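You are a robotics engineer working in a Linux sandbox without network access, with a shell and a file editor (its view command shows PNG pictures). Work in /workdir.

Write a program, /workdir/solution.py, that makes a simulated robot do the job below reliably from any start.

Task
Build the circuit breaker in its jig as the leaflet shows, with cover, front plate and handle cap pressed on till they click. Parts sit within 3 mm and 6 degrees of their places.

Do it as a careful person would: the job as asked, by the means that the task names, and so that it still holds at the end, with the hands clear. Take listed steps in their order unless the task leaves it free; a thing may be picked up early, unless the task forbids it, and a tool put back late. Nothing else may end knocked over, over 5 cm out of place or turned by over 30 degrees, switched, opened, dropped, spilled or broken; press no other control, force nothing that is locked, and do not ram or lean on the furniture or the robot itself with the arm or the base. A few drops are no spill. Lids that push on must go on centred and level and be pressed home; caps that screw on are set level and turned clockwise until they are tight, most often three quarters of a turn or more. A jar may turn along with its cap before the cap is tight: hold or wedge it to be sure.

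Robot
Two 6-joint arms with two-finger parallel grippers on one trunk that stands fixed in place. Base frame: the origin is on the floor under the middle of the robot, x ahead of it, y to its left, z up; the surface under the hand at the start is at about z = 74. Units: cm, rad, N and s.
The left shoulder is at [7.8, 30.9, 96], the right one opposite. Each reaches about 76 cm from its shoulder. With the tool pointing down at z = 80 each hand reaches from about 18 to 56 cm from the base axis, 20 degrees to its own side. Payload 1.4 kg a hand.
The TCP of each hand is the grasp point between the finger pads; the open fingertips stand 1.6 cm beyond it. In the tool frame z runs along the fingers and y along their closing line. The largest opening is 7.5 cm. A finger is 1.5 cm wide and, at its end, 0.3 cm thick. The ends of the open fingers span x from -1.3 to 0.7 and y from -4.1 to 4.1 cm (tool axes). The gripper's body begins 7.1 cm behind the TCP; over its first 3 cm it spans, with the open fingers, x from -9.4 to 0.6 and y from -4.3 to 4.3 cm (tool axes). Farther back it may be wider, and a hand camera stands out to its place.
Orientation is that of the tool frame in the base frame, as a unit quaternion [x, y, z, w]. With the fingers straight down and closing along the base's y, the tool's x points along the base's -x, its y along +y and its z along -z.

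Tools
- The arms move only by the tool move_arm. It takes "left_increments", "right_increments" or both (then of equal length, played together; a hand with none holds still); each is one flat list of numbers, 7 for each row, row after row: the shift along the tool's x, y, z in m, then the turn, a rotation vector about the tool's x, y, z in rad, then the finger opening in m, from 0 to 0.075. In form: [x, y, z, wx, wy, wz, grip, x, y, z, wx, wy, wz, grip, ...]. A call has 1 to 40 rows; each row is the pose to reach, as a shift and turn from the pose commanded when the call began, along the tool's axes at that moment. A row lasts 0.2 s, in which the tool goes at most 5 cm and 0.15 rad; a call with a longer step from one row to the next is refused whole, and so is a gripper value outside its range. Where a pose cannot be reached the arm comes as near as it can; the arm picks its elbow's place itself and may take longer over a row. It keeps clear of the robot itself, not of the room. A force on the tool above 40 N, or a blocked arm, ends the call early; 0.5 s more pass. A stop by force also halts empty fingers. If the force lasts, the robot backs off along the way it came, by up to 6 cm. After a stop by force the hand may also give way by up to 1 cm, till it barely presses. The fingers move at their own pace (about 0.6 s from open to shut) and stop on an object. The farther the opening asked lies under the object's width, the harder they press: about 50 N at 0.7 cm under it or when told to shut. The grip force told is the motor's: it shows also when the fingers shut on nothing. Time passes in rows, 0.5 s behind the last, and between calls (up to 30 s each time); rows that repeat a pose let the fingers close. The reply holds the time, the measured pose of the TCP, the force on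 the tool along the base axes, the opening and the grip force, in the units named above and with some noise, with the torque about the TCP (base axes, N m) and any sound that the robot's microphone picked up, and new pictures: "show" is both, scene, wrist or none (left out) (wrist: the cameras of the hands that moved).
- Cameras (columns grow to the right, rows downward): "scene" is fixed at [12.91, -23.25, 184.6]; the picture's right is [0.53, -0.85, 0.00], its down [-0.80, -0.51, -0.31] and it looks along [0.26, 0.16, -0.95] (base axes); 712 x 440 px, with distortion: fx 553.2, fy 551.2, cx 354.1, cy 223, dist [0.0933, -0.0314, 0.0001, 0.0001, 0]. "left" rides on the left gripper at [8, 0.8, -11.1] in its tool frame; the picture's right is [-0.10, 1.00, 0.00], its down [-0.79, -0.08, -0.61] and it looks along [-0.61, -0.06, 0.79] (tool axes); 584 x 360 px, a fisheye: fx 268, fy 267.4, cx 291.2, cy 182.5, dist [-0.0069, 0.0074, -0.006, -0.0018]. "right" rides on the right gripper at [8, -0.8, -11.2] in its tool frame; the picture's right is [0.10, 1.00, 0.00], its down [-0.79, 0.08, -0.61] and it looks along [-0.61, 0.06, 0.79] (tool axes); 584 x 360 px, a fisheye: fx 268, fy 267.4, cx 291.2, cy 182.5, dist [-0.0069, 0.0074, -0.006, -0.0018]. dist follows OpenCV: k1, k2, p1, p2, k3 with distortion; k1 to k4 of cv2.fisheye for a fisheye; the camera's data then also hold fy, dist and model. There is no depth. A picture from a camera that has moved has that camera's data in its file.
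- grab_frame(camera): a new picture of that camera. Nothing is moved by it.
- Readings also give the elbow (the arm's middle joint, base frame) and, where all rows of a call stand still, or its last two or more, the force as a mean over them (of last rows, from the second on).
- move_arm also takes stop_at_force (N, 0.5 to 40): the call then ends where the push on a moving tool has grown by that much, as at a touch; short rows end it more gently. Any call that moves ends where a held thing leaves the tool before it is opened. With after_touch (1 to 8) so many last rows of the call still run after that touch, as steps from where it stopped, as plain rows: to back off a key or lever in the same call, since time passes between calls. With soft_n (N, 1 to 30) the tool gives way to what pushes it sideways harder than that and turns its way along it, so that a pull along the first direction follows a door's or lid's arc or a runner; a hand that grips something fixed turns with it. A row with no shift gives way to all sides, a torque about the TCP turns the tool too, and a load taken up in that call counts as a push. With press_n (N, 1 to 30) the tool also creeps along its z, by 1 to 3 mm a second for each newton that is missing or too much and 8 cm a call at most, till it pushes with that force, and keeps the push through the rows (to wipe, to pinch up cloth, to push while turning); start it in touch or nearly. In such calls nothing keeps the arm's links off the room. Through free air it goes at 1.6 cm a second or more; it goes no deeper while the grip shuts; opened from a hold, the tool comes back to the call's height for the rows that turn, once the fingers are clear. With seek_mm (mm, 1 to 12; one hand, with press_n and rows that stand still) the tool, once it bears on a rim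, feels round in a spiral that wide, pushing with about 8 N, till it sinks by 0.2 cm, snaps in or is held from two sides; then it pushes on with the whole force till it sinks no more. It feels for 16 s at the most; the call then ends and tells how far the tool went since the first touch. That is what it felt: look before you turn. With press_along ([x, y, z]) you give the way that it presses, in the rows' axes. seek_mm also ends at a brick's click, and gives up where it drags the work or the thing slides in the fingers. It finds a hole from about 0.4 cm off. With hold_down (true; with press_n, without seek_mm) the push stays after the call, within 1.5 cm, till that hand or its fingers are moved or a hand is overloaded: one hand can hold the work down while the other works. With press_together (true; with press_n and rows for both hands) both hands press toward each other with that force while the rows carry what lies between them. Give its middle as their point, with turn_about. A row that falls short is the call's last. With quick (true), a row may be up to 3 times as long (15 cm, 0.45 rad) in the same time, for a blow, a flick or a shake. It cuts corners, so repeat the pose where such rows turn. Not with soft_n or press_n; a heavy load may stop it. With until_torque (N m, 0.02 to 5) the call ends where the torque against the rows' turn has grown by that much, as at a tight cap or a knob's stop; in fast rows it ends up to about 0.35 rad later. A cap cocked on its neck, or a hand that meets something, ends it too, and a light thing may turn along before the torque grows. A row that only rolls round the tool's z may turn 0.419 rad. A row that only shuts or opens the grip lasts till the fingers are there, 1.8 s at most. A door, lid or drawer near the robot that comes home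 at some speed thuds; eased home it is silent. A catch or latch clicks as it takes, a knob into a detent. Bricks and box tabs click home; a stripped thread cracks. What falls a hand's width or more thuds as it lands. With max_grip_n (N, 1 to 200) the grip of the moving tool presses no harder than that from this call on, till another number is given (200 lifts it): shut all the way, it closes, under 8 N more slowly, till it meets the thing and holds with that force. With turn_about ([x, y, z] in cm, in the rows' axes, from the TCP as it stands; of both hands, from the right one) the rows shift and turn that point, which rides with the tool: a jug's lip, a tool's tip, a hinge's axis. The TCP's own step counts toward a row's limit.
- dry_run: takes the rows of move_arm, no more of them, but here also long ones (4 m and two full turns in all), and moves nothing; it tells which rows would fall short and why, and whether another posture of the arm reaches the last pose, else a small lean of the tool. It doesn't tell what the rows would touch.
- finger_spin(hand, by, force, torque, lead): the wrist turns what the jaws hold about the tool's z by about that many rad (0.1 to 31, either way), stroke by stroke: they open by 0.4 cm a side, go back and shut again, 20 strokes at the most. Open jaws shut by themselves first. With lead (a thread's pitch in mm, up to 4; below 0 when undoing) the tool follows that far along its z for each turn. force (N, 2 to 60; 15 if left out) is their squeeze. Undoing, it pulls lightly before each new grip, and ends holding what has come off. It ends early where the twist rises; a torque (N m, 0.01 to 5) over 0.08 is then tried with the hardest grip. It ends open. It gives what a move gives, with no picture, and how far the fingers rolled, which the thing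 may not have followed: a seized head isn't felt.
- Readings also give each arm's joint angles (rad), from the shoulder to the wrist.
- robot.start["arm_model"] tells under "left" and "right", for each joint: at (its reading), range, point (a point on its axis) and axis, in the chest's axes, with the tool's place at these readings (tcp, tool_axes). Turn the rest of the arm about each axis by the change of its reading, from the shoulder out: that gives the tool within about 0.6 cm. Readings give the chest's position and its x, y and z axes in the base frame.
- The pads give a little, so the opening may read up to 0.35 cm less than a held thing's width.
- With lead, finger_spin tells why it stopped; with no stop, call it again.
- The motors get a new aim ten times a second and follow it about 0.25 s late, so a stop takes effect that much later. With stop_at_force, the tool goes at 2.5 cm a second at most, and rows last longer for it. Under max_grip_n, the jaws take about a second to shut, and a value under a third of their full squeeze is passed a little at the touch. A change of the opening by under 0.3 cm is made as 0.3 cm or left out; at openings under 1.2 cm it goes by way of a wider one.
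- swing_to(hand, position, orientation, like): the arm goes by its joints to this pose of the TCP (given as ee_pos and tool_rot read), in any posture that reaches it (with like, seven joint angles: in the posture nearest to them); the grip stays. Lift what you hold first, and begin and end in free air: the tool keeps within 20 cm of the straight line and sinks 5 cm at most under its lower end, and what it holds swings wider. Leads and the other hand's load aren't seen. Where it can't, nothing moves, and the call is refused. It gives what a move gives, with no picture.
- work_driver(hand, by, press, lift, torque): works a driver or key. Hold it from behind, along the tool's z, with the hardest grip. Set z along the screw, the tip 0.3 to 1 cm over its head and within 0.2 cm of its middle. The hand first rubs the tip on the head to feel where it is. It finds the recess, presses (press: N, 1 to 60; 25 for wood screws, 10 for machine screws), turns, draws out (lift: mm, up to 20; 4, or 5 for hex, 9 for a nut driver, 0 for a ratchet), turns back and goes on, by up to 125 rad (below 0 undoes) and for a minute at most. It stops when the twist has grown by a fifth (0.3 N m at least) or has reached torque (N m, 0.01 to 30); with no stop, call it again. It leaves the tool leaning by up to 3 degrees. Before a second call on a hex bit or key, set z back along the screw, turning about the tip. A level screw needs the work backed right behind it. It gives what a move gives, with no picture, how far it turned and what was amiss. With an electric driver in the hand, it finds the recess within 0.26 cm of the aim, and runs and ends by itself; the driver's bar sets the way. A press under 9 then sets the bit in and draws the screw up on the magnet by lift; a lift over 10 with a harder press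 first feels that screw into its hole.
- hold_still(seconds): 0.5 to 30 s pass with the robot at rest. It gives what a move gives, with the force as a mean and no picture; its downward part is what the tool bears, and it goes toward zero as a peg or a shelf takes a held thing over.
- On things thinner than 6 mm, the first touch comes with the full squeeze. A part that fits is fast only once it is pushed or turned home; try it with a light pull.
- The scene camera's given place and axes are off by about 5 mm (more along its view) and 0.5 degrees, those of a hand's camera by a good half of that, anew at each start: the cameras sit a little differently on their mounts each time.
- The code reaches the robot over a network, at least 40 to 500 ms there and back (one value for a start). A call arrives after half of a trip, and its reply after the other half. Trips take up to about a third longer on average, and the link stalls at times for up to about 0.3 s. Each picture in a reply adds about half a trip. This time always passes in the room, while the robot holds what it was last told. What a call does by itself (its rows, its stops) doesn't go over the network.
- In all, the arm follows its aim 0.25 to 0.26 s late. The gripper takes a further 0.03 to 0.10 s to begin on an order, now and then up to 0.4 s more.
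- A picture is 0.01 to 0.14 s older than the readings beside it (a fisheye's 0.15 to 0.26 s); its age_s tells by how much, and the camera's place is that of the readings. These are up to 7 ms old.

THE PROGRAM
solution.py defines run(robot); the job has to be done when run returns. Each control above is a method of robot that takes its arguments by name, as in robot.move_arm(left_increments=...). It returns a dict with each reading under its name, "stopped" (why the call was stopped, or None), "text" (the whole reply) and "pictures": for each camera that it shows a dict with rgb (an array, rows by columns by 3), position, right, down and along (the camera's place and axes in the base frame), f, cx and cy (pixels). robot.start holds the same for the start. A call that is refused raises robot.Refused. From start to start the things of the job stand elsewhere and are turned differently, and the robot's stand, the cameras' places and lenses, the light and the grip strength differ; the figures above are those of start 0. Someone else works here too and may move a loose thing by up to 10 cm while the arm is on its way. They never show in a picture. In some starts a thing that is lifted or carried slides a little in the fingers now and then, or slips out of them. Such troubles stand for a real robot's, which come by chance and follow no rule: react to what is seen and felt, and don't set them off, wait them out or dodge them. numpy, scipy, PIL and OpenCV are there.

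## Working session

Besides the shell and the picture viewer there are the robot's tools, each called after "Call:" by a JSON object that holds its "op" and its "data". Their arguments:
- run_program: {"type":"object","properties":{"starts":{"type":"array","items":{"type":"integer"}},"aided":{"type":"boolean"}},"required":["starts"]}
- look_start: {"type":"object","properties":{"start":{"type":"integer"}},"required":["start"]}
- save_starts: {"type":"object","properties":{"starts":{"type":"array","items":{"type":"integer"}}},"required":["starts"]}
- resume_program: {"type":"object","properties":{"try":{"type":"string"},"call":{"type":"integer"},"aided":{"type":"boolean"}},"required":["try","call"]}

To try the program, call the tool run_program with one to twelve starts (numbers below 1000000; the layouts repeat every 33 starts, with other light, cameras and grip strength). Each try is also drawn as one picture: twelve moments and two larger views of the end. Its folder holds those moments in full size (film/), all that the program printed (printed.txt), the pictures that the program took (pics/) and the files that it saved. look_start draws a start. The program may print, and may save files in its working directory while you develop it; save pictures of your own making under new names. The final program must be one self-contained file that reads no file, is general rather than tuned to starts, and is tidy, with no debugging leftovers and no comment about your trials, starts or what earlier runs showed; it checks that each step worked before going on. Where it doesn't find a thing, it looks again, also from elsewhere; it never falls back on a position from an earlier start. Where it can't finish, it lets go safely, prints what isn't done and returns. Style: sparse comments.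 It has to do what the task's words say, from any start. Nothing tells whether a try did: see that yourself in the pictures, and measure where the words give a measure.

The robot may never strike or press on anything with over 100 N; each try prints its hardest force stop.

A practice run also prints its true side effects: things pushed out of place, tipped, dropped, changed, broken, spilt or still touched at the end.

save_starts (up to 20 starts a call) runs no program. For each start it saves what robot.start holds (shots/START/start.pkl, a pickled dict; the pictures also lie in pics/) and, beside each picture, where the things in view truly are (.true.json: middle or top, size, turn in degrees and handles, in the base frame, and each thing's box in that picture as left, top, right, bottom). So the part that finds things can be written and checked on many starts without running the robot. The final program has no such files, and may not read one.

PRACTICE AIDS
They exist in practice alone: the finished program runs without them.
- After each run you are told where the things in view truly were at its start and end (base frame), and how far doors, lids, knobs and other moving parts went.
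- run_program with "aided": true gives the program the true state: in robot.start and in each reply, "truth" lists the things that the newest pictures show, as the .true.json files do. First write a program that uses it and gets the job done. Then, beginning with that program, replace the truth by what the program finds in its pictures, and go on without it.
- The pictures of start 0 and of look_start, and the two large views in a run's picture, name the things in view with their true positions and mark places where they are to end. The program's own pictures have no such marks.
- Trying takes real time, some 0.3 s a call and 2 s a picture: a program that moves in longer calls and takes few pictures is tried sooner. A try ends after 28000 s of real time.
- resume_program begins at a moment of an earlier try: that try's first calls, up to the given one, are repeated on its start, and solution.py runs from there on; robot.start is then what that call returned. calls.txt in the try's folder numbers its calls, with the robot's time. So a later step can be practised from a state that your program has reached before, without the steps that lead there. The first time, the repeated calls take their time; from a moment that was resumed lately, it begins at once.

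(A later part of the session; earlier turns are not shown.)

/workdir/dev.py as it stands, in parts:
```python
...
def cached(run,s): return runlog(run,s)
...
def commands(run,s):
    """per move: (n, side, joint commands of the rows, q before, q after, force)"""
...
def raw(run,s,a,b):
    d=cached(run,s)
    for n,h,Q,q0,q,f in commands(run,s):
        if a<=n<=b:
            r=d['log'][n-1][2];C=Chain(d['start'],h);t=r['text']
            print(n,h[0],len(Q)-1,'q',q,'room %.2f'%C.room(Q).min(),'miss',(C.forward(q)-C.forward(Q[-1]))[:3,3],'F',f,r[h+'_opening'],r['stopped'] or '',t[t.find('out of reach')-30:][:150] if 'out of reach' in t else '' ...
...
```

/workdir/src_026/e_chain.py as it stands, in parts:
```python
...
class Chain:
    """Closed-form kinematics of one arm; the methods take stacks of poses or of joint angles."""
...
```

```bash
cd /workdir && cat dev.py ed.py stress.py devlog.py brief.py | head -330
```

```text
import pickle,sys,os,glob,json,time
for f in sorted(glob.glob('/workdir/src/*.py')): exec(compile(open(f).read(),f,'exec'))
exec(compile(open('/workdir/devlog.py').read(),'devlog.py','exec'));LOUD=True
np.set_printoptions(precision=2,suppress=True,linewidth=170)
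def load(run): return pickle.load(open(glob.glob(f'/workdir/runs/{run:03d}_*/log.pkl')[0],'rb'))
def pic(l): return list(l['pictures'].values())[0]
def start(i): return pickle.load(open(f'/workdir/shots/{i}/start.pkl','rb'))
def save(name,im): cv2.imwrite(f'/workdir/v/{name}.png',np.clip(im,0,255).astype(np.uint8)[...,::-1])
def grid(ims,n):
    ims=list(ims)
    while len(ims)%n: ims.append(np.zeros_like(ims[0]))
    return np.vstack([np.hstack(ims[k:k+n]) for k in range(0,len(ims),n)])
def overlay(view,things,ks=None,c=None,w=160,size=460,gamma=.75,text='',reach=2):
    ks=range(len(things)) if ks is None else ks
    if c is None: c=view.pixels(apply(things[ks[0]][1],things[ks[0]][0].centre))[0]
    s=size/w;o=np.array(c)-w/2
    M=np.array([[s,0,-o[0]*s],[0,s,-o[1]*s]])
    im=cv2.warpAffine(view.rgb,M,(size,size),flags=cv2.INTER_CUBIC)
    im=np.ascontiguousarray((np.clip(im/255,0,1)**gamma*255).astype(np.uint8))
    for k in ks:
        if not len(things[k][0].marks): continue
        ol=Outline(view,[things[k]]+things[:k]+things[k+1:]);off,wt,_=ol.measure(things[k][1],reach)
        uv=(view.pixels(apply(things[k][1],ol.marks))-o)*s
        for u,f,ww in zip(uv,off,wt):
            cv2.circle(im,(int(u[0]*16),int(u[1]*16)),16,(255,0,255) if ww==0 or abs(f)>1 else (0,255,255),-1,cv2.LINE_AA,4)
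    cv2.putText(im,str(text),(3,14),0,.5,(255,255,0),1)
    return im
def plot(series,w=320,h=240,title='',line=True):
    im=np.full((h,w,3),255,np.uint8);X=np.concatenate([np.asarray(s[0],float) for s in series]);Y=np.concatenate([np.asarray(s[1],float) for s in series])
    x0,x1,y0,y1=X.min(),X.max()+1e-9,Y.min(),Y.max()+1e-9
    f=lambda x,y:(int(35+(x-x0)/(x1-x0)*(w-45)),int(h-20-(y-y0)/(y1-y0)*(h-40)))
    if y0<0<y1: cv2.line(im,f(x0,0),f(x1,0),(190,190,190))
    if x0<0<x1: cv2.line(im,f(0,y0),f(0,y1),(190,190,190))
    for (x,y),c in zip(series,[(0,0,220),(220,0,0),(0,150,0),(200,120,0),(150,0,150),(0,0,0)]*5):
        p=[f(a,b) for a,b in zip(x,y)]
        for a,b in zip(p,p[1:]):
            if line: cv2.line(im,a,b,tuple((k+400)//3 for k in c),1,cv2.LINE_AA)
        for a in p: cv2.circle(im,a,2,c,-1)
    for t,p in ((f'{y1:.3g}',(0,22)),(f'{y0:.3g}',(0,h-20)),(f'{x0:.3g}',(30,h-4)),(f'{x1:.3g}',(w-40,h-4)),(title,(60,12))): cv2.putText(im,t,p,0,.4,(0,0,0))
    return im
def runlog(run,s=None):
    f=glob.glob(f'/workdir/runs/{run:03d}_start{s if s is not None else "*"}')[0]
    if not os.path.exists(f+'/log.stream'): return pickle.load(open(f+'/log.pkl','rb'))
    d=dict(log=[],states={},marks={})
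    for what,k,x in records(f+'/log.stream'):
        if what=='start': d['start']=x
        elif what=='log': d['log'].append(x)
        else: d[what][k]=x
    return d
class Replay:
    class Refused(Exception): pass
    def __init__(s,d): s.start=d['start'];s.log=d['log'];s.n=0
    def __getattr__(s,name):
        def call(**kw):
            if s.n>=len(s.log): raise SystemExit('log ends')
            n,k,r=s.log[s.n];s.n+=1
            assert n==name,(s.n,n,name)
            return r
        return call
def truth(s):
    T={}
    for c in ('scene','left','right'):
        j=json.load(open(f'/workdir/shots/{s%33}/pics/000_{c}.true.json'));j=j if isinstance(j,list) else j.get('things',j)
        for t in j: T[(t['name'],tuple(t['centre']))]=t
    return list(T.values())
def surveyed(f,fn=None):
    d=pickle.load(open(f+'/log.pkl','rb'));G=[r for n,k,r in d['log'] if n=='grab_frame']
    class R:
        start=d['start']
        def grab_frame(s,camera): return G.pop(0)
    w=World(R());w.look=lambda arm,*a:[arm.picture()] if G and arm.side in G[0]['pictures'] else []
    return w,(fn or survey)(w)
class Resume(Replay):
    def __init__(s,d,n): Replay.__init__(s,d);s.n=n
def at(run,s,n):
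    """world as of the last mark at or before call n, with a replaying robot"""
    d=runlog(run,s);m=max(k for k in d['marks'] if k<=n);r=Resume(d,m);w=thaw(World(r),d['marks'][m][1]);return w,r,d['marks'][m][0]

@functools.lru_cache(3)
def cached(run,s): return runlog(run,s)
def state(run,s,n):
    """world after call n was worked on, and the last picture up to then"""
    d=cached(run,s);w=thaw(World(Resume(d,0)),pickle.loads(d['states'][min(n,max(d['states']))]))
    m=max(i for i in range(n) if d['log'][i][0]=='grab_frame');v=thaw(World(Resume(d,m)),pickle.loads(d['states'][m]))
    side=d['log'][m][1]['camera'];view=[a for a in v.arms if a.side==side][0].picture()
    arm=[a for a in w.arms if a.side==side][0];view.arm=arm;view.held=arm.held if view.held else None;o=w.other(arm);view.beside=[(hand(round(o.opening,1)),o.tool)]
    return w,view
def drawn(w,view,things,c=None,width=200,size=460,text=''):
    sh=w.scene(view,things);mine=[(t.kind.shape,view.tool@shifted(t.local,-t.bias) if isinstance(t,Held) else t.place) for t in things]
    return overlay(view,mine+sh,range(len(things)),c,width,size,text=text)
def commands(run,s):
    """per move: (n, side, joint commands of the rows, q before, q after, force)"""
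    d=cached(run,s);st=d['start'];out=[];C={h:Chain(st,h) for h in('left','right')}
    rd=lambda r,h:pose(r[h+'_ee_pos'],Rotation.from_quat(r[h+'_tool_rot']).as_matrix())
    T={h:rd(st,h) for h in C};Q={h:C[h].inverse(T[h]) for h in C}
    for n,(name,kw,r) in enumerate(d['log']):
        if name!='move_arm': continue
        h='left' if 'left_increments' in kw else 'right';R=np.reshape(kw[h+'_increments'],(-1,7))
        P=np.array([T[h]]+[T[h]@pose(x[:3]*100,rot(x[3:6])) for x in R]);q=C[h].inverse(rd(r,h))
        out.append((n+1,h,C[h].inverse(P),Q[h],q,np.array(r[h+'_wrist_force'])));Q[h]=q
        T[h]=rd(r,h) if r['stopped'] or 'out of reach' in r['text'] else P[-1]
    return out
import re
def pecks(run,s):
    """(n, kind, seat, off(6), z commanded, force, last of its round)"""
    out=[];L=open('/workdir/runs/%03d_start%d/say.txt'%(run,s)).read().split('\n');K={k.name:k for k in ORDER}
    for i,l in enumerate(L):
        m=re.match(r'\d+ ([a-z ]+) \[([^\]]*)\] \w+ \[',l)
        if m and m[1] in K: kind=K[m[1]];p=np.array(m[2].split(),float);seat=min(kind.seats,key=lambda t:norm(t[:3,3]-p))
        if ' peck ' in l:
            v=[np.array(x.split(),float) for x in re.findall(r'\[([^\]]*)\]',l)]
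            out.append((int(l.split()[0]),kind,seat,np.r_[v[1],np.radians(v[2])],float(re.search(r'\] (-?[\d.]+) \[',l)[1]),v[3],' peck ' not in L[i+1]))
    return out
def world_at(run,s,n):
    d=cached(run,s);w=thaw(World(Resume(d,0)),pickle.loads(d['states'][min(n,max(d['states']))]))
    if w.inland is None and w.all(JIG): w.inland=np.maximum(GROUND[...,0]-w.jig.middle[0]+20,0)
    return w
def sidepic(run,s,n,width=150,size=460):
    w,v=state(run,s,n);a=w.other(v.arm)
    if a.held: sh=[(BARRIER.shape,a.tool@a.held.place)]
    else: sh=[(BARRIER.shape,w.things[-1].place)];w.things.pop()
    return overlay(v,sh+w.scene(v),[0],None,width,size,text='%d:%d'%(s,n))
def raw(run,s,a,b):
    d=cached(run,s)
    for n,h,Q,q0,q,f in commands(run,s):
        if a<=n<=b:
            r=d['log'][n-1][2];C=Chain(d['start'],h);t=r['text']
            print(n,h[0],len(Q)-1,'q',q,'room %.2f'%C.room(Q).min(),'miss',(C.forward(q)-C.forward(Q[-1]))[:3,3],'F',f,r[h+'_opening'],r['stopped'] or '',t[t.find('out of reach')-30:][:150] if 'out of reach' in t else '',r.get('heard') or '')
def pmap(f,xs):
    from concurrent.futures import ProcessPoolExecutor
    with ProcessPoolExecutor(2,mp_context=multiprocessing.get_context('spawn'),max_tasks_per_child=1) as p: return list(p.map(f,xs))
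def crop(v,p,half=75,size=300,text=''):
    c=v.pixels(np.array(p,float)[None])[0]
    im=cv2.getRectSubPix(v.rgb.astype(np.float32),(2*half,2*half),(float(c[0]),float(c[1])))
    im=cv2.resize(255*(im/255)**.8,(size,size),interpolation=cv2.INTER_CUBIC)
    cv2.putText(im,text,(5,20),0,.6,(255,255,0),2);return im
def sub(f,a,b,n=1):
    f='/workdir/'+(f if '.' in f else __import__('glob').glob('/workdir/src/%s_*.py'%f)[0][9:])
    s=open(f).read();assert a in s,(f,a);open(f,'w').write(s.replace(a,b) if n==0 else s.replace(a,b,n))
def between(f,a,b,new):
    f='/workdir/'+(f if '.' in f else __import__('glob').glob('/workdir/src/%s_*.py'%f)[0][9:])
    s=open(f).read();i=s.index(a);j=s.index(b,i+1) if b else len(s);open(f,'w').write(s[:i]+new+s[j:])

_travel=World.travel;DROPS=[None,0,None];SKIP=[]
_steps=open_steps
def open_steps(world): return [(k,s) for k,s in _steps(world) if not any(s is x for x in SKIP)]
def _drop(world,arm,goal,*a):
    if DROPS[0] is None and world.all(JIG): DROPS[0]=np.random.default_rng(int(world.jig.middle[0]*1e6))
    rng=DROPS[0]
    if arm.held and arm.held is not DROPS[2]:
        DROPS[2]=arm.held
        if rng.random()<0.3 and DROPS[1]!=len(open_steps(world)):
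            DROPS[1]=len(open_steps(world));name=arm.held.kind.name
            world.park(world.other(arm));rows=arm.timed(route(arm,goal,world.relief()),4.0)
            k=min(int(rng.integers(4,9) if rng.random()<0.6 else rng.integers(4,max(len(rows),5))),len(rows)-1)
            arm.play(rows[:k-2]);w=arm.held.width;arm.held=None;arm.play(rows[k-2:k+1],w+2.5);say('DROPPED',name,k,len(rows),arm.tool[:3,3])
            raise Trouble('the %s was dropped'%name,arm.tool[:3,3])
    _travel(world,arm,goal,*a)
World.travel=_drop
_advance=advance
def advance(world):
    kind,seat=open_steps(world)[0]
    try: _advance(world)
    except Trouble as t:
        print('GAVE UP',kind.name,t);say('GAVE UP',kind.name,t);SKIP.append(seat)
        if len(SKIP)>1: raise


import pickle, time, traceback, sys, os
np.set_printoptions(precision=2,suppress=True,linewidth=170)
LINES=[];WORLDS=[]
_init=World.__init__
def _new(w,r): _init(w,r);WORLDS.append(w)
World.__init__=_new
def say(*a):
    line='%d '%(TAP.n if 'TAP' in globals() else 0)+' '.join(map(str,a))
    if 'TAP' in globals(): TAP.said.write(line+'\n');TAP.said.flush()
    if globals().get('LOUD') or 'TAP' in globals() and a[0] in('TROUBLE','   DOES NOT SIT'): print(line)
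def describe(w,p):
    g=p.grasp;a=p.thing.place@g;b=(w.all(JIG)[0].place@p.goal if p.drop is not None else p.goal)@g
    return '%s %s %s%s%.0f/%.0f%s=%.1f'%(p.thing.kind.name[:4],p.thing.middle[:2].round(),p.arm.side[0].upper(),'xyz'[np.abs(g[:3,1]).argmax()],tilt(a@DOWN),tilt(b@DOWN),'>%s'%p.goal[:2,3].round() if p.drop is None else 'd%.1f'%p.drop if p.drop>0 else '',p.cost)+(' then '+describe(w,p.onward) if p.onward else '')
class Tap:
    def __init__(s, robot):
        s.r=robot;s.start=robot.start;s.Refused=robot.Refused;s.n=s.pictures=0;s.f=open('log.stream','wb');s.said=open('say.txt','w')
    def put(s,*x): pickle.dump(x,s.f);s.f.flush()
    def __getattr__(s, name):
        def call(**kw):
            if WORLDS: s.put('states',s.n,pickle.dumps(freeze(WORLDS[-1],True)))
            r=getattr(s.r,name)(**kw);s.put('log',s.n,(name,kw,dict(r)));s.n+=1;s.pictures+=name=='grab_frame';return r
        return call
def records(f):
    with open(f,'rb') as h:
        while True:
            try: yield pickle.load(h)
            except (EOFError,pickle.UnpicklingError): return
def freeze(w,light=False):
    things=list({id(t):t for t in w.things+[s.thing for s in w.sightings]+[t.host for t in w.things if t.host]}.values())
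    ix=lambda t:[id(x) for x in things].index(id(t))
    return dict(things=[(t.kind.name,t.local.copy(),ix(t.host) if t.host else None,t in w.things,{k:v for k,v in vars(t).items() if k not in('kind','local','host')}) for t in things],
        arms=[{k:(v if k!='held' or not v else (v.kind.name,{k:x for k,x in vars(v).items() if k not in('kind','look','mask')})) for k,v in vars(a).items() if k not in('robot','chain','latest')} for a in w.arms],
        sightings=[(w.arms.index(s.arm),ix(s.thing),{k:v for k,v in vars(s).items() if k not in('arm','thing')}) for s in w.sightings if not light],
        more={k:v for k,v in vars(w).items() if k not in('arms','things','sightings') and not(light and k=='inland')})
def thaw(w,d):
    K={k.name:k for k in globals().values() if isinstance(k,Kind) and k is not FULL_RACK}
    T=[Thing(K[n],l) for n,l,*_ in d['things']]
    for t,(_,_,h,_,m) in zip(T,d['things']): t.host=None if h is None else T[h];vars(t).update(m)
    w.things=[t for t,x in zip(T,d['things']) if x[3]];w.sightings=[]
    for a,v in zip(w.arms,d['arms']):
        vars(a).update(v)
        if 'command' not in v: a.command=a.chain.forward(a.q+a.lag)
        if a.held: n,m=a.held;a.held=Held.__new__(Held);vars(a.held).update(m);a.held.kind=K[n]
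    for a,t,v in d['sightings']:
        s=Sighting.__new__(Sighting);vars(s).update(v);s.arm,s.thing=w.arms[a],T[t];w.sightings.append(s)
    vars(w).update(d['more'])
    if w.inland is not None: w.inland=w.inland.astype(np.float32)
    elif w.all(JIG): w.inland=np.maximum(GROUND[...,0]-w.jig.middle[0]+20,0)
    return w
def mark(w,tag):
    say('MARK',tag)
    if 'TAP' in globals():
        d=freeze(w);d['more']['inland']=d['more']['inland'].astype(np.float16);TAP.put('marks',TAP.n,(tag,d))
if 'run' in globals():
  _run=run
  def run(robot):
    global TAP
    import resource
    TAP=Tap(robot);t0=time.time();c0=time.process_time()
    if robot.start.get('time_s',9)>1:
        for line in open('/workdir/resume.txt'):
            f,n=line.split();n=int(n)
        print('resumed',f,n)
        if os.path.exists('/workdir/runs/%s/log.stream'%f): R=records('/workdir/runs/%s/log.stream'%f)
        else:
            d=pickle.load(open('/workdir/runs/%s/log.pkl'%f,'rb'));R=[('start',0,d['start'])]+[('log',k,x) for k,x in enumerate(d['log'])]+[('marks',k,x) for k,x in d['marks'].items()];del d
        for what,k,x in R:
            if k<n or what=='marks' and k==n: TAP.put(what,k,x)
            if what=='start': TAP.start=x
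            if what=='marks' and k==n: frozen=x[1]
        del R;TAP.n=n
        globals()['take_stock']=lambda w:thaw(w,frozen)
    else: TAP.put('start',0,dict(robot.start))
    try: _run(TAP)
    except Exception: traceback.print_exc(limit=-3,file=sys.stdout)
    print('calls',TAP.n,'pictures',TAP.pictures,'real',round(time.time()-t0),'cpu',round(time.process_time()-c0),'MB',resource.getrusage(resource.RUSAGE_SELF).ru_maxrss//1024)
import sys,re
run,s,a,b=map(int,sys.argv[1:5]);out=[];last=None
f=lambda x:'('+' '.join('%g'%round(float(v),2) for v in x.split())+')'
for l in open('runs/%03d_start%d/say.txt'%(run,s)):
    n=int(l.split()[0])
    if not a<=n<=b or 'MARK' in l: continue
    v=re.findall(r'\[([^\]]*)\]',l);w=l.split()
    if w[1]=='peck': last=(v[0],float(v[2].split()[2]));continue
    if w[1]=='aim':
        p=[float(x)+float(y) for x,y in zip(last[0].split(),v[0].split()+[0])];t='%.2f,%.2f,%.2f~%s'%(*p,w[-3][1:3] if w[-3][0]=='0' else 'ok')
    elif w[1] in('jig','host'): t='%s%s/%s%s'%(w[1][0].upper(),w[2][1:],w[3],f(v[0]))
    elif w[1] in('still','rehearsed'): continue
    else: t='\n'*(l[len(w[0])+1]!=' ' or w[1]=='DOES')+'%d '%n+re.sub(r'\[([^\]\']*)\]',lambda m:f(m[1]),' '.join(w[1:]))
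    out.append(t)
print(' | '.join(out).replace(' | \n','\n'))
```

```bash
cd /workdir && grep -n "TROUBLE\|SHORT\|DROPPED\|GAVE" runs/026_start19/say.txt | tail -22 | cut -c1-220
```

```text
928:999    SHORT out of reach, approached as far as the arm can: row 1 (row 1: joint 5 at its end (1 is at the shoulder); short by 0.7 cm and 0.105 rad)
929:1000    SHORT out of reach, approached as far as the arm can: row 1 (row 1: joint 5 at its end (1 is at the shoulder); short by 0.8 cm and 0.105 rad)
930:1002    SHORT out of reach, approached as far as the arm can: row 1 (row 1: joint 5 at its end (1 is at the shoulder); short by 0.9 cm and 0.105 rad)
931:1003    SHORT out of reach, approached as far as the arm can: row 1 (row 1: joint 5 at its end (1 is at the shoulder); short by 0.9 cm and 0.105 rad)
932:1004    SHORT out of reach, approached as far as the arm can: row 1 (row 1: joint 5 at its end (1 is at the shoulder); short by 0.8 cm and 0.105 rad)
933:1006    SHORT out of reach, approached as far as the arm can: row 2 (row 2: joint 5 at its end (1 is at the shoulder); short by 2.4 cm and 0.017 rad)
934:1007    SHORT out of reach, approached as far as the arm can: row 1 (row 1: joint 5 at its end (1 is at the shoulder); short by 1.3 cm and 0.105 rad)
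935:1008    SHORT out of reach, approached as far as the arm can: row 1 (row 1: joint 5 at its end (1 is at the shoulder); short by 1.6 cm and 0.122 rad)
938:1010    SHORT out of reach, approached as far as the arm can: row 1 (row 1: joint 5 at its end (1 is at the shoulder); short by 0.8 cm and 0.14 rad)
939:1011    SHORT out of reach, approached as far as the arm can: row 1 (row 1: joint 5 at its end (1 is at the shoulder); short by 0.7 cm and 0.14 rad)
940:1012    SHORT out of reach, approached as far as the arm can: row 1 (row 1: joint 5 at its end (1 is at the shoulder); short by 0.6 cm and 0.14 rad)
941:1012 TROUBLE the left hand does not get where it should
942:1013    SHORT out of reach, approached as far as the arm can: row 1 (row 1: joint 5 at its end (1 is at the shoulder); short by 0.6 cm and 0.14 rad)
943:1014    SHORT out of reach, approached as far as the arm can: row 1 (row 1: joint 5 at its end (1 is at the shoulder); short by 0.6 cm and 0.14 rad)
944:1015    SHORT out of reach, approached as far as the arm can: row 1 (row 1: joint 5 at its end (1 is at the shoulder); short by 0.6 cm and 0.14 rad)
945:1015 TROUBLE the left hand does not get where it should
946:1015 TROUBLE a move was refused: row 1 steps farther than a row can; nothing moved
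948:1015 TROUBLE a move was refused: row 1 steps farther than a row can; nothing moved
950:1015 TROUBLE a move was refused: row 1 steps farther than a row can; nothing moved
952:1015 TROUBLE a move was refused: row 1 steps farther than a row can; nothing moved
954:1015 TROUBLE a move was refused: row 1 steps farther than a row can; nothing moved
955:1015 GAVE UP phase barrier a move was refused: row 1 steps farther than a row can; nothing moved
```

```bash
cd /workdir && cat src/e_chain.py src/g_relief.py
```

```text
# ---------------------------------------------------------------- arm kinematics

class Chain:
    """Closed-form kinematics of one arm; the methods take stacks of poses or of joint angles."""

    def __init__(self, start, side):
        model = start['arm_model'][side]
        joints = [0, 1, 3, 4, 5, 6]
        point = np.array(model['point'])[joints] + start['chest position']
        axis = np.array(model['axis'])[joints]
        tool = pose(np.array(model['tcp']) + start['chest position'],
                    Rotation.from_matrix(np.array(model['tool_axes']).T).as_matrix())
        wrist = point[5] + axis[5] * ((point[4] - point[5]) @ axis[5])
        self.base = np.r_[point[0, :2], point[1, 2]]
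        self.shoulder = norm(point[1] - self.base)
        self.links = np.linalg.norm(np.diff(np.vstack([point[1:4], wrist]), axis=0), axis=1)
        self.wrist = apply(inv(tool), wrist)
        q = self.inverse(tool)
        sense = np.sign((self.axes(q) * axis).sum(1))[:, None]
        self.limits = q[:, None] + np.sort(sense * (np.array(model['range']) - np.array(model['at'])[:, None])[joints])

    def inverse(self, t):
        x, z = t[..., :3, 0], t[..., :3, 2]
        w = t[..., :3, 3] + t[..., :3, :3] @ self.wrist - self.base
        swing = np.arctan2(w[..., 1], w[..., 0])
        out = np.stack([np.cos(swing), np.sin(swing), 0 * swing], -1)
        side = np.cross(EZ, out)
        dip = np.arctan2(-z[..., 2], (z * out).sum(-1))
        hinge = -np.sin(dip)[..., None] * out - np.cos(dip)[..., None] * EZ
        a, b, c = self.links
        r = np.hypot(w[..., 0], w[..., 1]) - self.shoulder - c * np.cos(dip)
        h = w[..., 2] + c * np.sin(dip)
        fold = (r * r + h * h - a * a - b * b) / (2 * a * b)
        elbow = np.arccos(np.clip(fold, -1, 1))
        lift = -np.arctan2(h, r) - np.arctan2(b * np.sin(elbow), a + b * np.cos(elbow))
        return np.stack([swing, lift, elbow, dip - lift - elbow, -np.arcsin(np.clip((z * side).sum(-1), -1, 1)),
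                         np.arctan2((np.cross(hinge, x) * z).sum(-1), (hinge * x).sum(-1))], -1)

    def room(self, q):
        """The least angle left to a joint's end or to the stretched arm; below 0 out of reach."""
        return np.minimum(np.minimum(q - self.limits[:, 0], self.limits[:, 1] - q).min(-1), q[..., 2] - 0.3)

    def within(self, q):
        return np.maximum(np.clip(q, self.limits[:, 0] + 0.01, self.limits[:, 1] - 0.01), (-9, -9, 0.12, -9, -9, -9))

    def joints(self, q):
        """Places of the shoulder, the elbow and the two wrist joints."""
        out = np.stack([np.cos(q[..., 0]), np.sin(q[..., 0]), 0 * q[..., 0]], -1)[..., None, :]
        dip = np.cumsum(q[..., 1:4], -1)[..., None]
        steps = self.links[:, None] * (np.cos(dip) * out - np.sin(dip) * EZ)
        return self.base + np.cumsum(np.concatenate([self.shoulder * out, steps], -2), -2)

    def axes(self, q):
        c, s, dip = np.cos(q[..., 0]), np.sin(q[..., 0]), q[..., 1:4].sum(-1)
        side = np.stack([-s, c, 0 * s], -1)
        link = np.stack([c * np.cos(dip), s * np.cos(dip), -np.sin(dip)], -1)
        z = link * np.cos(q[..., 4:5]) - side * np.sin(q[..., 4:5])
        return np.stack([0 * side + EZ, side, side, side, np.cross(side, link), z], -2)

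    def forward(self, q):
        axes = self.axes(q)
        hinge, z = axes[..., 4, :], axes[..., 5, :]
        x = hinge * np.cos(q[..., 5:]) + np.cross(z, hinge) * np.sin(q[..., 5:])
        t = np.zeros(q.shape[:-1] + (4, 4))
        t[..., :3, :3] = np.stack([x, np.cross(z, x), z], -1)
        t[..., :3, 3], t[..., 3, 3] = self.joints(q)[..., 3, :] - t[..., :3, :3] @ self.wrist, 1
        return t

    def loads(self, q):
        """How much the arm's own weight bears on each joint."""
        places, axes, hand = self.joints(q), self.axes(q), apply(self.forward(q), (-4, 0, -12))

        def lever(joint, point):
            return np.cross(axes[..., joint, :], point - places[..., joint - 1, :])[..., 2] / 40

        elbow, wrist = places[..., 1, :], places[..., 2, :]
        return np.stack([0 * q[..., 0], (lever(1, hand) + 0.8 * lever(1, wrist) + lever(1, elbow)) / 2,
                         lever(2, hand) + 0.5 * lever(2, wrist), lever(3, hand), lever(4, hand), 0 * q[..., 0]], -1)


# ---------------------------------------------------------------- free room

def lattice(x0, x1, y0, y1, z0, z1, step):
    ticks = [np.linspace(a, b, int((b - a) / step + 0.9) + 1) for a, b in ((x0, x1), (y0, y1), (z0, z1))]
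    points = np.array(list(itertools.product(*ticks)))
    return points[((points == (x0, y0, z0)) | (points == (x1, y1, z1))).any(1)]


FINGER_POINTS = np.array([(x, y, z) for z in np.r_[1.63:0:-0.2, -0.1:-1.5:-0.3, -2:-6.2:-0.7] for near, far, inner, outer in [finger_at(z)]
                          for x in np.linspace(far - 0.2, near, int((near - far) / 0.3) + 2) for y in (inner, outer)])
HAND_POINTS = np.vstack([lattice(-9.4, 0.8, -4.6, 4.6, -10, -7, 1.6), lattice(6.3, 9.7, -2.4, 2.4, -13.5, -10, 1.6),
                         lattice(0.8, 6.3, -1, 1, -12, -10.5, 1.6), lattice(-8.5, 0, -4.5, 4.5, -26, -12, 2.5)])
TRUNK = [v for _, v in [box('black', 0, 16.3, -43, 43, 0, 87)] + mirrored([peg('black', (6, 30, 0), 9, 101)])]


def finger_points(opening):
    half = FINGER_POINTS + np.multiply.outer(opening, EY / 2)[..., None, :]
    return np.concatenate([half, half * (1, -1, 1)], -2)


class Relief:
    """The height of whatever stands over each spot of the table, each thing grown by its margin."""

    CELL, CORNER, SIZE = 0.1, np.array([0.0, -90.0]), (1100, 1800)

    def __init__(self, things):
        self.fine = np.full(self.SIZE, TABLE, np.float32)
        solids = [(v, 0) for v in TRUNK] + [(apply(place, v) + EZ * margin * (margin > self.CELL), margin)
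                                            for shape, place, margin in things for v in shape.solids]
        for v, margin in sorted(solids, key=lambda s: s[0][:, 2].max()):
            hull = cv2.convexHull(((v[:, :2] - self.CORNER)[:, ::-1] * 16 / self.CELL).astype(np.int32))
            cv2.fillConvexPoly(self.fine, hull, float(v[:, 2].max()), shift=4)
            if margin >= self.CELL:
                cv2.polylines(self.fine, [hull], True, float(v[:, 2].max()), int(2 * margin / self.CELL), shift=4)
        self.wide = cv2.dilate(self.fine, np.ones((21, 21), np.uint8))

    def over(self, points, heights):
        cells = np.rint((points[..., :2] - self.CORNER) / self.CELL).astype(int)
        row, column = np.clip(cells[..., 0], 0, self.SIZE[0] - 1), np.clip(cells[..., 1], 0, self.SIZE[1] - 1)
        return (points[..., 2] - heights[row, column]).min(-1)

    def gap(self, tools, opening):
        """How far the hand could sink from each of these poses."""
        if tools.ndim > 2 and len(tools) > 100:
            return np.concatenate([self.gap(tools[k:k + 100], opening[k:k + 100] if np.ndim(opening) else opening)
                                   for k in range(0, len(tools), 100)])
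        return np.minimum(self.over(apply(tools, finger_points(opening)), self.fine),
                          self.over(apply(tools, HAND_POINTS), self.wide) - 0.6)

    def holding(self, tools, width):
        """The same for fingers that hold a part and have to let go of it."""
        return np.minimum(self.gap(tools, np.maximum(width - 0.2, 0)), self.gap(tools, width + 0.5))

    def air(self, arm, tools):
        """The same, with a wide berth and with what the hand holds."""
        points = [HAND_POINTS, finger_points(max(arm.opening, arm.grip))[::5]]
        if arm.held:
            points.append(apply(arm.held.place, arm.held.kind.shape.marks[::4]))
        return self.over(apply(tools, np.vstack(points)), self.wide)

    def headroom(self, arm, tool):
        """How far over a pose a stroke has to begin."""
        return max(0.5 - self.air(arm, np.array([tool, arm.true(arm.aim(tool) - RUN_UP * (1, 0, 0, 0, 1, 1))])).min(), 1.5)


def route(arm, goal, relief):
    """A path of joint readings to a pose: up, across and down; drawn in on the way where need be."""
    start, chain = arm.tool, arm.chain
    for least, drawn_in, rise in itertools.product((-0.1, -9), (False, True), (0, 1.5, 3, 5, 7, 10, 13, 17)):
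        level = max(start[2, 3], goal[2, 3]) + rise
        for low in (True, False):
            tops = [shifted(t, EZ * (rise if low else level - t[2, 3])) for t in (start, goal)]
            stops = [arm.aim(t) for t in tops]
            if drawn_in:
                stops[1:1] = [chain.inverse(shifted(turn(EZ, np.degrees(q[0])) @ shifted(DOWN, (28, 0, 0)),
                                                    (*chain.base[:2], 100))) for q in stops]
            across = np.vstack([np.linspace(a, b, int(np.abs(a - b).max() * 40) + 2) for a, b in zip(stops, stops[1:])])
            if chain.room(across).min() > least and relief.air(arm, arm.true(chain.within(across))).min() > 1.5:
                return chain.within(np.vstack([arm.line(start, tops[0]), across, arm.line(tops[1], goal)]))
    raise OutOfReach('no free way for the %s hand' % arm.side)
```

```bash
cd /workdir && awk '$1>=985 && $1<=1000' runs/026_start19/say.txt | cut -c1-200; ./py <<'E'
import dev;dev.LOUD=False
from dev import *
raw(26,19,994,1003)
d=cached(26,19);C=Chain(d['start'],'left');print(C.limits)
for n in (998,999,1000): print(d['log'][n-1][2]['left_joint angles'], d['log'][n-1][2]['left_elbow'])
E
```

```text
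985    looked; missing []
985 MARK 7
986    SHORT out of reach, approached as far as the arm can: row 2 (row 2: joint 5 at its end (1 is at the shoulder); short by 2.5 cm and 0.017 rad)
987    SHORT out of reach, approached as far as the arm can: row 1 (row 1: joint 5 at its end (1 is at the shoulder); short by 2.5 cm and 0.017 rad)
988    SHORT out of reach, approached as far as the arm can: row 2 (row 2: joint 5 at its end (1 is at the shoulder); short by 2.4 cm and 0.017 rad)
988 TROUBLE the left hand does not get where it should
989    SHORT out of reach, approached as far as the arm can: row 1 (row 1: joint 5 at its end (1 is at the shoulder); short by 1.3 cm and 0.122 rad)
990    SHORT out of reach, approached as far as the arm can: row 1 (row 1: joint 5 at its end (1 is at the shoulder); short by 1.5 cm and 0.087 rad)
991    SHORT out of reach, approached as far as the arm can: row 1 (row 1: joint 5 at its end (1 is at the shoulder); short by 1.5 cm and 0.087 rad)
991 TROUBLE the left hand does not get where it should
991 GAVE UP phase barrier the left hand does not get where it should
991 MARK 0
992    SHORT out of reach, approached as far as the arm can: row 1 (row 1: joint 5 at its end (1 is at the shoulder); short by 0.8 cm and 0.105 rad)
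993    SHORT out of reach, approached as far as the arm can: row 1 (row 1: joint 5 at its end (1 is at the shoulder); short by 0.9 cm and 0.105 rad)
994    SHORT out of reach, approached as far as the arm can: row 1 (row 1: joint 5 at its end (1 is at the shoulder); short by 0.9 cm and 0.105 rad)
994 TROUBLE the left hand does not get where it should
995    SHORT out of reach, approached as far as the arm can: row 2 (row 2: joint 5 at its end (1 is at the shoulder); short by 2.5 cm and 0.017 rad)
996    SHORT out of reach, approached as far as the arm can: row 1 (row 1: joint 5 at its end (1 is at the shoulder); short by 2.4 cm and 0.017 rad)
997    SHORT out of reach, approached as far as the arm can: row 1 (row 1: joint 5 at its end (1 is at the shoulder); short by 1.1 cm and 0.122 rad)
997 TROUBLE the left hand does not get where it should
998    SHORT out of reach, approached as far as the arm can: row 1 (row 1: joint 5 at its end (1 is at the shoulder); short by 1.0 cm and 0.105 rad)
999    SHORT out of reach, approached as far as the arm can: row 1 (row 1: joint 5 at its end (1 is at the shoulder); short by 0.7 cm and 0.105 rad)
1000    SHORT out of reach, approached as far as the arm can: row 1 (row 1: joint 5 at its end (1 is at the shoulder); short by 0.8 cm and 0.105 rad)
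994 l 27 q [ 0.05 -0.17  1.72 -2.54  1.57  1.29] room -2.97 miss [17.84 46.66 14.05] F [-0.3 -0.9 -1.3] 5.38  30.0, 31.2, 110.61]
left hand out of reach, approached as far as the arm can: row 1 (row 1: joint 5 at its end (1 is at the shoulder); short by 0.9 cm 
995 l 38 q [ 0.05 -0.17  1.72 -2.54  1.57  1.29] room -2.85 miss [ 32.79 -41.71  12.32] F [ 0.5 -1.1 -1.4] 5.38  30.0, 31.2, 110.61]
left hand out of reach, approached as far as the arm can: row 2 (row 2: joint 5 at its end (1 is at the shoulder); short by 2.5 cm 
996 l 38 q [ 0.05 -0.12  1.33 -3.42  1.57  0.07] room -2.72 miss [ 30.7  -41.76  12.78] F [-0.5 -0.5 -0.4] 5.38  30.0, 31.2, 110.61]
left hand out of reach, approached as far as the arm can: row 1 (row 1: joint 5 at its end (1 is at the shoulder); short by 2.4 cm 
997 l 22 q [ 0.05 -0.12  1.54 -2.89  1.57  0.82] room -2.67 miss [ 31.22 -28.44 -28.73] F [-0.3 -0.8 -1.3] 5.38  30.0, 31.2, 110.61]
left hand out of reach, approached as far as the arm can: row 1 (row 1: joint 5 at its end (1 is at the shoulder); short by 1.1 cm 
998 l 40 q [ 0.05 -0.19  1.75 -2.48  1.57  1.37] room -2.90 miss [ 24.24 -40.92  18.53] F [ 0.   0.5 -1.1] 5.38  30.0, 31.2, 110.61]
left hand out of reach, approached as far as the arm can: row 1 (row 1: joint 5 at its end (1 is at the shoulder); short by 1.0 cm 
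999 l 39 q [ 0.05 -0.19  1.75 -2.48  1.57  1.37] room -3.04 miss [ 22.75 -41.04  21.57] F [-0.4  0.2 -0.8] 5.38  30.0, 31.2, 110.61]
left hand out of reach, approached as far as the arm can: row 1 (row 1: joint 5 at its end (1 is at the shoulder); short by 0.7 cm 
1000 l 38 q [ 0.05 -0.19  1.75 -2.48  1.57  1.37] room -2.91 miss [ 24.27 -40.94  18.81] F [-0.8 -0.1 -1.9] 5.38  30.0, 31.2, 110.61]
left hand out of reach, approached as far as the arm can: row 1 (row 1: joint 5 at its end (1 is at the shoulder); short by 0.8 cm 
1002 l 21 q [ 0.05 -0.15  1.66 -2.67  1.57  1.12] room -2.82 miss [ 17.61 -32.9  -15.3 ] F [ 0.6 -0.9 -1.2] 5.38  30.0, 31.2, 110.61]
left hand out of reach, approached as far as the arm can: row 1 (row 1: joint 5 at its end (1 is at the shoulder); short by 0.9 cm 
1003 l 23 q [ 0.05 -0.15  1.66 -2.67  1.57  1.12] room -2.76 miss [ 19.25 -34.17 -20.29] F [-0.3 -1.3 -1.3] 5.38  30.0, 31.2, 110.61]
left hand out of reach, approached as far as the arm can: row 1 (row 1: joint 5 at its end (1 is at the shoulder); short by 0.9 cm 
[[-3.02  2.58]
 [-3.11  0.49]
 [-0.21  2.81]
 [-1.3   1.78]
 [-1.54  1.54]
 [-2.06  2.06]]
[-0.051, 0.984, 0.0, 1.916, 0.667, -0.002, 2.004] [30.0, 31.2, 110.61]
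[-0.051, 0.984, 0.0, 1.916, 0.667, -0.002, 2.004] [30.0, 31.2, 110.61]
[-0.051, 0.984, 0.0, 1.916, 0.667, -0.002, 2.004] [30.0, 31.2, 110.61]
```

```bash
cd /workdir && grep -n "TROUBLE\|SHORT\|DROPPED\|GAVE\|^[0-9]* phase" runs/026_start19/say.txt | awk -F'[: ]' '$2>900 && $2<985' | cut -c1-220 | head -20; grep -l SHORT runs/02[3-6]_*/say.txt | while read f; do echo $f $(grep -c SHORT $f); done; grep -n "class OutOfReach" -A3 src/a_base.py;  grep -n "class Trouble" -A6 src/a_base.py
```

```text
828:910    SHORT out of reach, approached as far as the arm can: row 7 (row 7: the arm would meet the other arm; short by 0.6 cm and 0.0 rad)
829:911    SHORT out of reach, approached as far as the arm can: row 9 (row 9: the arm would meet the other arm; short by 0.9 cm and 0.017 rad)
832:913    SHORT out of reach, approached as far as the arm can: row 8 (row 8: the arm would meet the other arm; short by 1.0 cm and 0.017 rad)
834:914    SHORT out of reach, approached as far as the arm can: row 8 (row 8: the arm would meet the other arm; short by 0.3 cm and 0.0 rad)
836:915    SHORT out of reach, approached as far as the arm can: row 4 (row 4: the arm would meet the other arm; short by 0.9 cm and 0.017 rad)
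838:917 TROUBLE the fingers do not get down round the phase barrier
840:917 phase barrier [-10.03   1.7    1.31] phas [46. 20.] Lx15/75>[30.  0.]=6.4 then phas [30.  0.] Ry9/10=0.0
842:925    SHORT out of reach, approached as far as the arm can: row 5 (row 5: the arm would meet the other arm; short by 0.8 cm and 0.017 rad)
844:926    SHORT out of reach, approached as far as the arm can: row 7 (row 7: the arm would meet the other arm; short by 0.7 cm and 0.0 rad)
846:927    SHORT out of reach, approached as far as the arm can: row 10 (row 10: the arm would meet the other arm; short by 0.4 cm and 0.0 rad)
848:928    SHORT out of reach, approached as far as the arm can: row 5 (row 5: the arm would meet the other arm; short by 0.4 cm and 0.0 rad)
850:930    SHORT out of reach, approached as far as the arm can: row 1 (row 1: joint 4 at its end (1 is at the shoulder); short by 3.1 cm and 0.035 rad)
851:930 TROUBLE the fingers do not get down round the phase barrier
858:937 TROUBLE the spot for the phase barrier is not free
859:938    SHORT out of reach, approached as far as the arm can: row 5 (row 5: joint 5, 6 at its end (1 is at the shoulder); short by 0.6 cm and 0.052 rad)
861:939    SHORT out of reach, approached as far as the arm can: row 3 (row 3: joint 5, 6 at its end (1 is at the shoulder); short by 1.3 cm and 0.14 rad)
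862:940    SHORT out of reach, approached as far as the arm can: row 1 (row 1: joint 5 at its end (1 is at the shoulder); short by 1.6 cm and 0.14 rad)
863:942    SHORT out of reach, approached as far as the arm can: row 1 (row 1: joint 5 at its end (1 is at the shoulder); short by 1.5 cm and 0.14 rad)
864:943    SHORT out of reach, approached as far as the arm can: row 1 (row 1: joint 5 at its end (1 is at the shoulder); short by 1.5 cm and 0.14 rad)
865:944    SHORT out of reach, approached as far as the arm can: row 1 (row 1: joint 5 at its end (1 is at the shoulder); short by 1.4 cm and 0.14 rad)
runs/023_start58/say.txt 1
runs/025_start111/say.txt 1
runs/026_start19/say.txt 76
runs/026_start30/say.txt 11
runs/026_start7/say.txt 14
109:class OutOfReach(Trouble):
110-    pass
101:class Trouble(Exception):
102-    """A step that did not work; with a spot, things there may not be as they are believed to be."""
103-
104-    def __init__(self, text, spot=None):
105-        super().__init__(text)
106-        self.spot = spot
107-
```

```bash
cd /workdir && awk '$1>=880 && $1<=940' runs/026_start19/say.txt | cut -c1-170 | grep -v "SHORT"; ./py <<'E'
import dev;dev.LOUD=False
from dev import *
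d=cached(26,19)
for n,h,Q,q0,q,f in commands(26,19):
    if 928<=n<=939: print(n,h,len(Q),Q[-1],q)
E
grep -h SHORT runs/026_start30/say.txt runs/026_start7/say.txt runs/025_start111/say.txt runs/023_start58/say.txt | cut -c1-12,60-170 | head -30
```

```text
880    at [ 0.03  0.02 -0.03] [-0.05  0.16  0.33] [0.3 0.3 0.8]
881    grip 0.16 of 0.28
883    rehearsed [-0.08  0.07  0.  ]
885    jig 0.91 367 [-0.01  0.01  0.14] [-0.2  -0.03  0.13]
887    jig 0.86 627 [ 0.06  0.2  -0.  ] [-0.01 -0.    0.42]
887    side 0.70 [-0.16  0.    0.5 ] [ 0. -1.  0.]
888    peck [ 0.15 -0.08  1.99] [-0.18 -0.52  0.25] 1.41 [ 1.6 -1.8  4.6] False
888    aim [-0. -0.] through 0.00 drop 0.00
890    jig 0.89 362 [0.12 0.13 0.11] [-0.16 -0.07  0.41]
891    jig 0.86 624 [0.06 0.17 0.01] [-0.02 -0.    0.38]
891    side 0.62 [-0.1   0.   -0.05] [0. 1. 0.]
892    peck [-0.09 -0.09  1.43] [-0.05 -0.04  0.03] 1.41 [ 2.1 -1.9  0.4] False
893    peck [-0.15 -0.08  0.34] [-0.17  0.07  0.01] 0.26 [ 0.4 -0.8  1. ] False
894    peck [-0.12 -0.11 -0.05] [-0.17 -0.05  0.  ] -0.90 [-0.3 -1.3  4.6] False
894    aim [-0. -0.] through 0.96 drop 0.00
894    end [-0.06 -0.04  0.08]
898    jig 0.86 614 [0.06 0.18 0.  ] [-0.03 -0.    0.36]
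898    side sits 0.67 [ 0.05  0.   -0.15] [0. 1. 0.]
898 MARK 1
898 MARK 0
898 phase barrier [-10.03   1.7    1.31] phas [46. 20.] Lx15/75>[30.  0.]=6.4 then phas [46. 20.] Ry89/10=0.0
901    rehearsed [0.07 0.03 0.11]
902    at [-0.25 -0.01 -0.37] [ 0.25  0.13 -0.01] [0.  0.6 3.9]
903    at [-0.07 -0.01 -0.41] [ 0.08 -0.03  0.01] [-1.7  0.4  7.1]
904    at [-0.21  0.18 -0.35] [-0.43 -0.12  0.02] [-1.6  1.   8.2]
906    grip 5.38 of 5.50
911    rehearsed [-0.31 -0.57  0.92]
912    rehearsed [-0.21 -0.61  0.65]
913    rehearsed [-0.4  -0.21  0.77]
914    at [-0.2   0.32 -3.84] [1.37 1.38 0.07] [-0.8 -1.6 -0.4]
915    at [ 0.04  0.38 -3.89] [1.26 1.88 0.32] [-2.4 -2.5 -1.1]
917 TROUBLE the fingers do not get down round the phase barrier
917 MARK 1
917 phase barrier [-10.03   1.7    1.31] phas [46. 20.] Lx15/75>[30.  0.]=6.4 then phas [30.  0.] Ry9/10=0.0
924    rehearsed [-0.88  0.01  1.2 ]
925    rehearsed [-0.45 -0.06  1.2 ]
926    rehearsed [-0.47 -0.01  1.2 ]
927    at [ 0.33  0.1  -4.74] [1.79 2.57 0.31] [0.3 0.2 1.1]
928    at [ 0.19  0.02 -5.04] [1.93 2.63 0.18] [0.4 1.2 0.5]
930 TROUBLE the fingers do not get down round the phase barrier
930 MARK 2
933    rehearsed [-0.16 -0.14 -0.45]
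934    rehearsed [-0.07  0.08 -0.45]
935    rehearsed [-0.08 -0.02 -0.29]
937    HEARD None stopped in row 19 (left hand): the force on the tool passed its limit at 45 N (the readings are from after the stop); the commanded pose is now the meas
937    down [ 0.67  1.65 10.46] [-0.6 -0.8  2.5]
937 TROUBLE the spot for the phase barrier is not free
939    HEARD None stopped in row 4 (left hand): the arm was blocked (hand on something outside); the commanded pose is now the measured one
928 right 11 [ 1.1  -1.18  1.26  1.48  0.22 -1.5 ] [ 1.1  -1.19  1.2   1.54  0.22 -1.5 ]
929 right 8 [ 1.16 -1.2   0.96  1.78  0.28 -1.45] [ 1.14 -1.21  0.99  1.75  0.26 -1.46]
930 right 10 [ 1.   -1.48  1.31  1.68  0.22 -1.6 ] [ 1.15 -1.21  0.99  1.76  0.27 -1.46]
931 right 33 [-1.07 -1.34  1.29  1.61  0.    0.01] [-1.07 -1.33  1.27  1.62 -0.01 -0.01]
932 left 9 [-0.   -0.9   2.13  0.27  1.35 -1.58] [-0.01 -0.89  2.12  0.27  1.34 -1.58]
933 left 14 [-0.01 -0.8   2.11  0.2   1.34 -1.58] [-0.01 -0.8   2.12  0.18  1.34 -1.6 ]
934 left 15 [-0.01 -0.81  2.11  0.24  1.34 -1.56] [-0.   -0.82  2.11  0.23  1.35 -1.56]
935 left 15 [-0.01 -0.83  2.11  0.24  1.34 -1.57] [-0.01 -0.83  2.11  0.25  1.35 -1.56]
937 left 28 [-0.01 -0.43  1.96 -0.    1.34 -1.57] [ 0.03 -0.06  1.66 -3.24  1.56  1.57]
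938 left 25 [-0.21 -0.84  1.69 -1.28  1.    0.94] [ 0.04 -0.11  1.62 -2.93  1.53  1.1 ]
939 left 23 [-0.19 -0.93  1.7  -1.21  0.99  0.64] [ 0.05 -0.15  1.67 -2.63  1.56  1.16]
765    SHORT: row 2 (row 2: the arm can't take that pose from this posture; short by 1.6 cm and 0.07 rad)
772    SHORT: row 4 (row 4: joint 3 at its end (1 is at the shoulder); short by 0.7 cm and 0.052 rad)
773    SHORT: row 1 (row 1: the arm can't take that pose from this posture; short by 0.4 cm and 0.017 rad)
787    SHORT: row 2 (row 2: joint 3 at its end (1 is at the shoulder); short by 0.5 cm and 0.017 rad)
788    SHORT: row 2 (row 2: the arm can't take that pose from this posture; short by 0.3 cm and 0.017 rad)
793    SHORT: row 3 (row 3: joint 3 at its end (1 is at the shoulder); short by 0.5 cm and 0.035 rad)
813    SHORT: row 3 (row 3: the arm can't take that pose from this posture; short by 0.7 cm and 0.035 rad)
822    SHORT: row 20 (row 20: joint 3 at its end (1 is at the shoulder); short by 0.5 cm and 0.0 rad)
823    SHORT: row 1 (row 1: the arm can't take that pose from this posture; short by 0.4 cm and 0.0 rad)
841    SHORT: row 2 (row 2: the arm can't take that pose from this posture; short by 1.9 cm and 0.035 rad)
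844    SHORT: row 17 (row 17: the arm can't take that pose from this posture; short by 0.4 cm and 0.0 rad)
879    SHORT: row 1 (row 1: joint 4, 6 at its end (1 is at the shoulder); short by 2.3 cm and 0.07 rad)
880    SHORT: row 10 (row 10: joint 4 at its end (1 is at the shoulder); short by 1.0 cm and 0.07 rad)
881    SHORT: row 6 (row 6: joint 4 at its end (1 is at the shoulder); short by 1.8 cm and 0.122 rad)
882    SHORT: row 2 (row 2: joint 3 at its end (1 is at the shoulder); short by 1.3 cm and 0.07 rad)
883    SHORT: row 2 (row 2: joint 4 at its end (1 is at the shoulder); short by 1.6 cm and 0.087 rad)
965    SHORT: row 1 (row 1: joint 4, 6 at its end (1 is at the shoulder); short by 0.4 cm and 0.0 rad)
1002    SHORn: row 1 (row 1: joint 4, 6 at its end (1 is at the shoulder); short by 0.4 cm and 0.0 rad)
1021    SHORn: row 1 (row 1: joint 4 at its end (1 is at the shoulder); short by 1.1 cm and 0.017 rad)
1022    SHORn: row 2 (row 2: joint 4 at its end (1 is at the shoulder); short by 1.9 cm and 0.035 rad)
1023    SHORn: row 1 (row 1: the arm can't take that pose from this posture; short by 2.0 cm and 0.017 rad)
1053    SHORn: row 22 (row 22: joint 4, 6 at its end (1 is at the shoulder); short by 0.9 cm and 0.017 rad)
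1077    SHORn: row 2 (row 2: joint 6 at its end (1 is at the shoulder); short by 0.3 cm and 0.0 rad)
1082    SHORn: row 3 (row 3: joint 6 at its end (1 is at the shoulder); short by 0.3 cm and 0.0 rad)
1088    SHORn: row 2 (row 2: joint 6 at its end (1 is at the shoulder); short by 0.5 cm and 0.0 rad)
434    SHORT: row 33 (row 33: the arm would meet the robot's body; short by 0.4 cm and 0.0 rad)
45    SHORT  row 13 (row 13: the arm would meet the robot's body; short by 0.4 cm and 0.0 rad)
```

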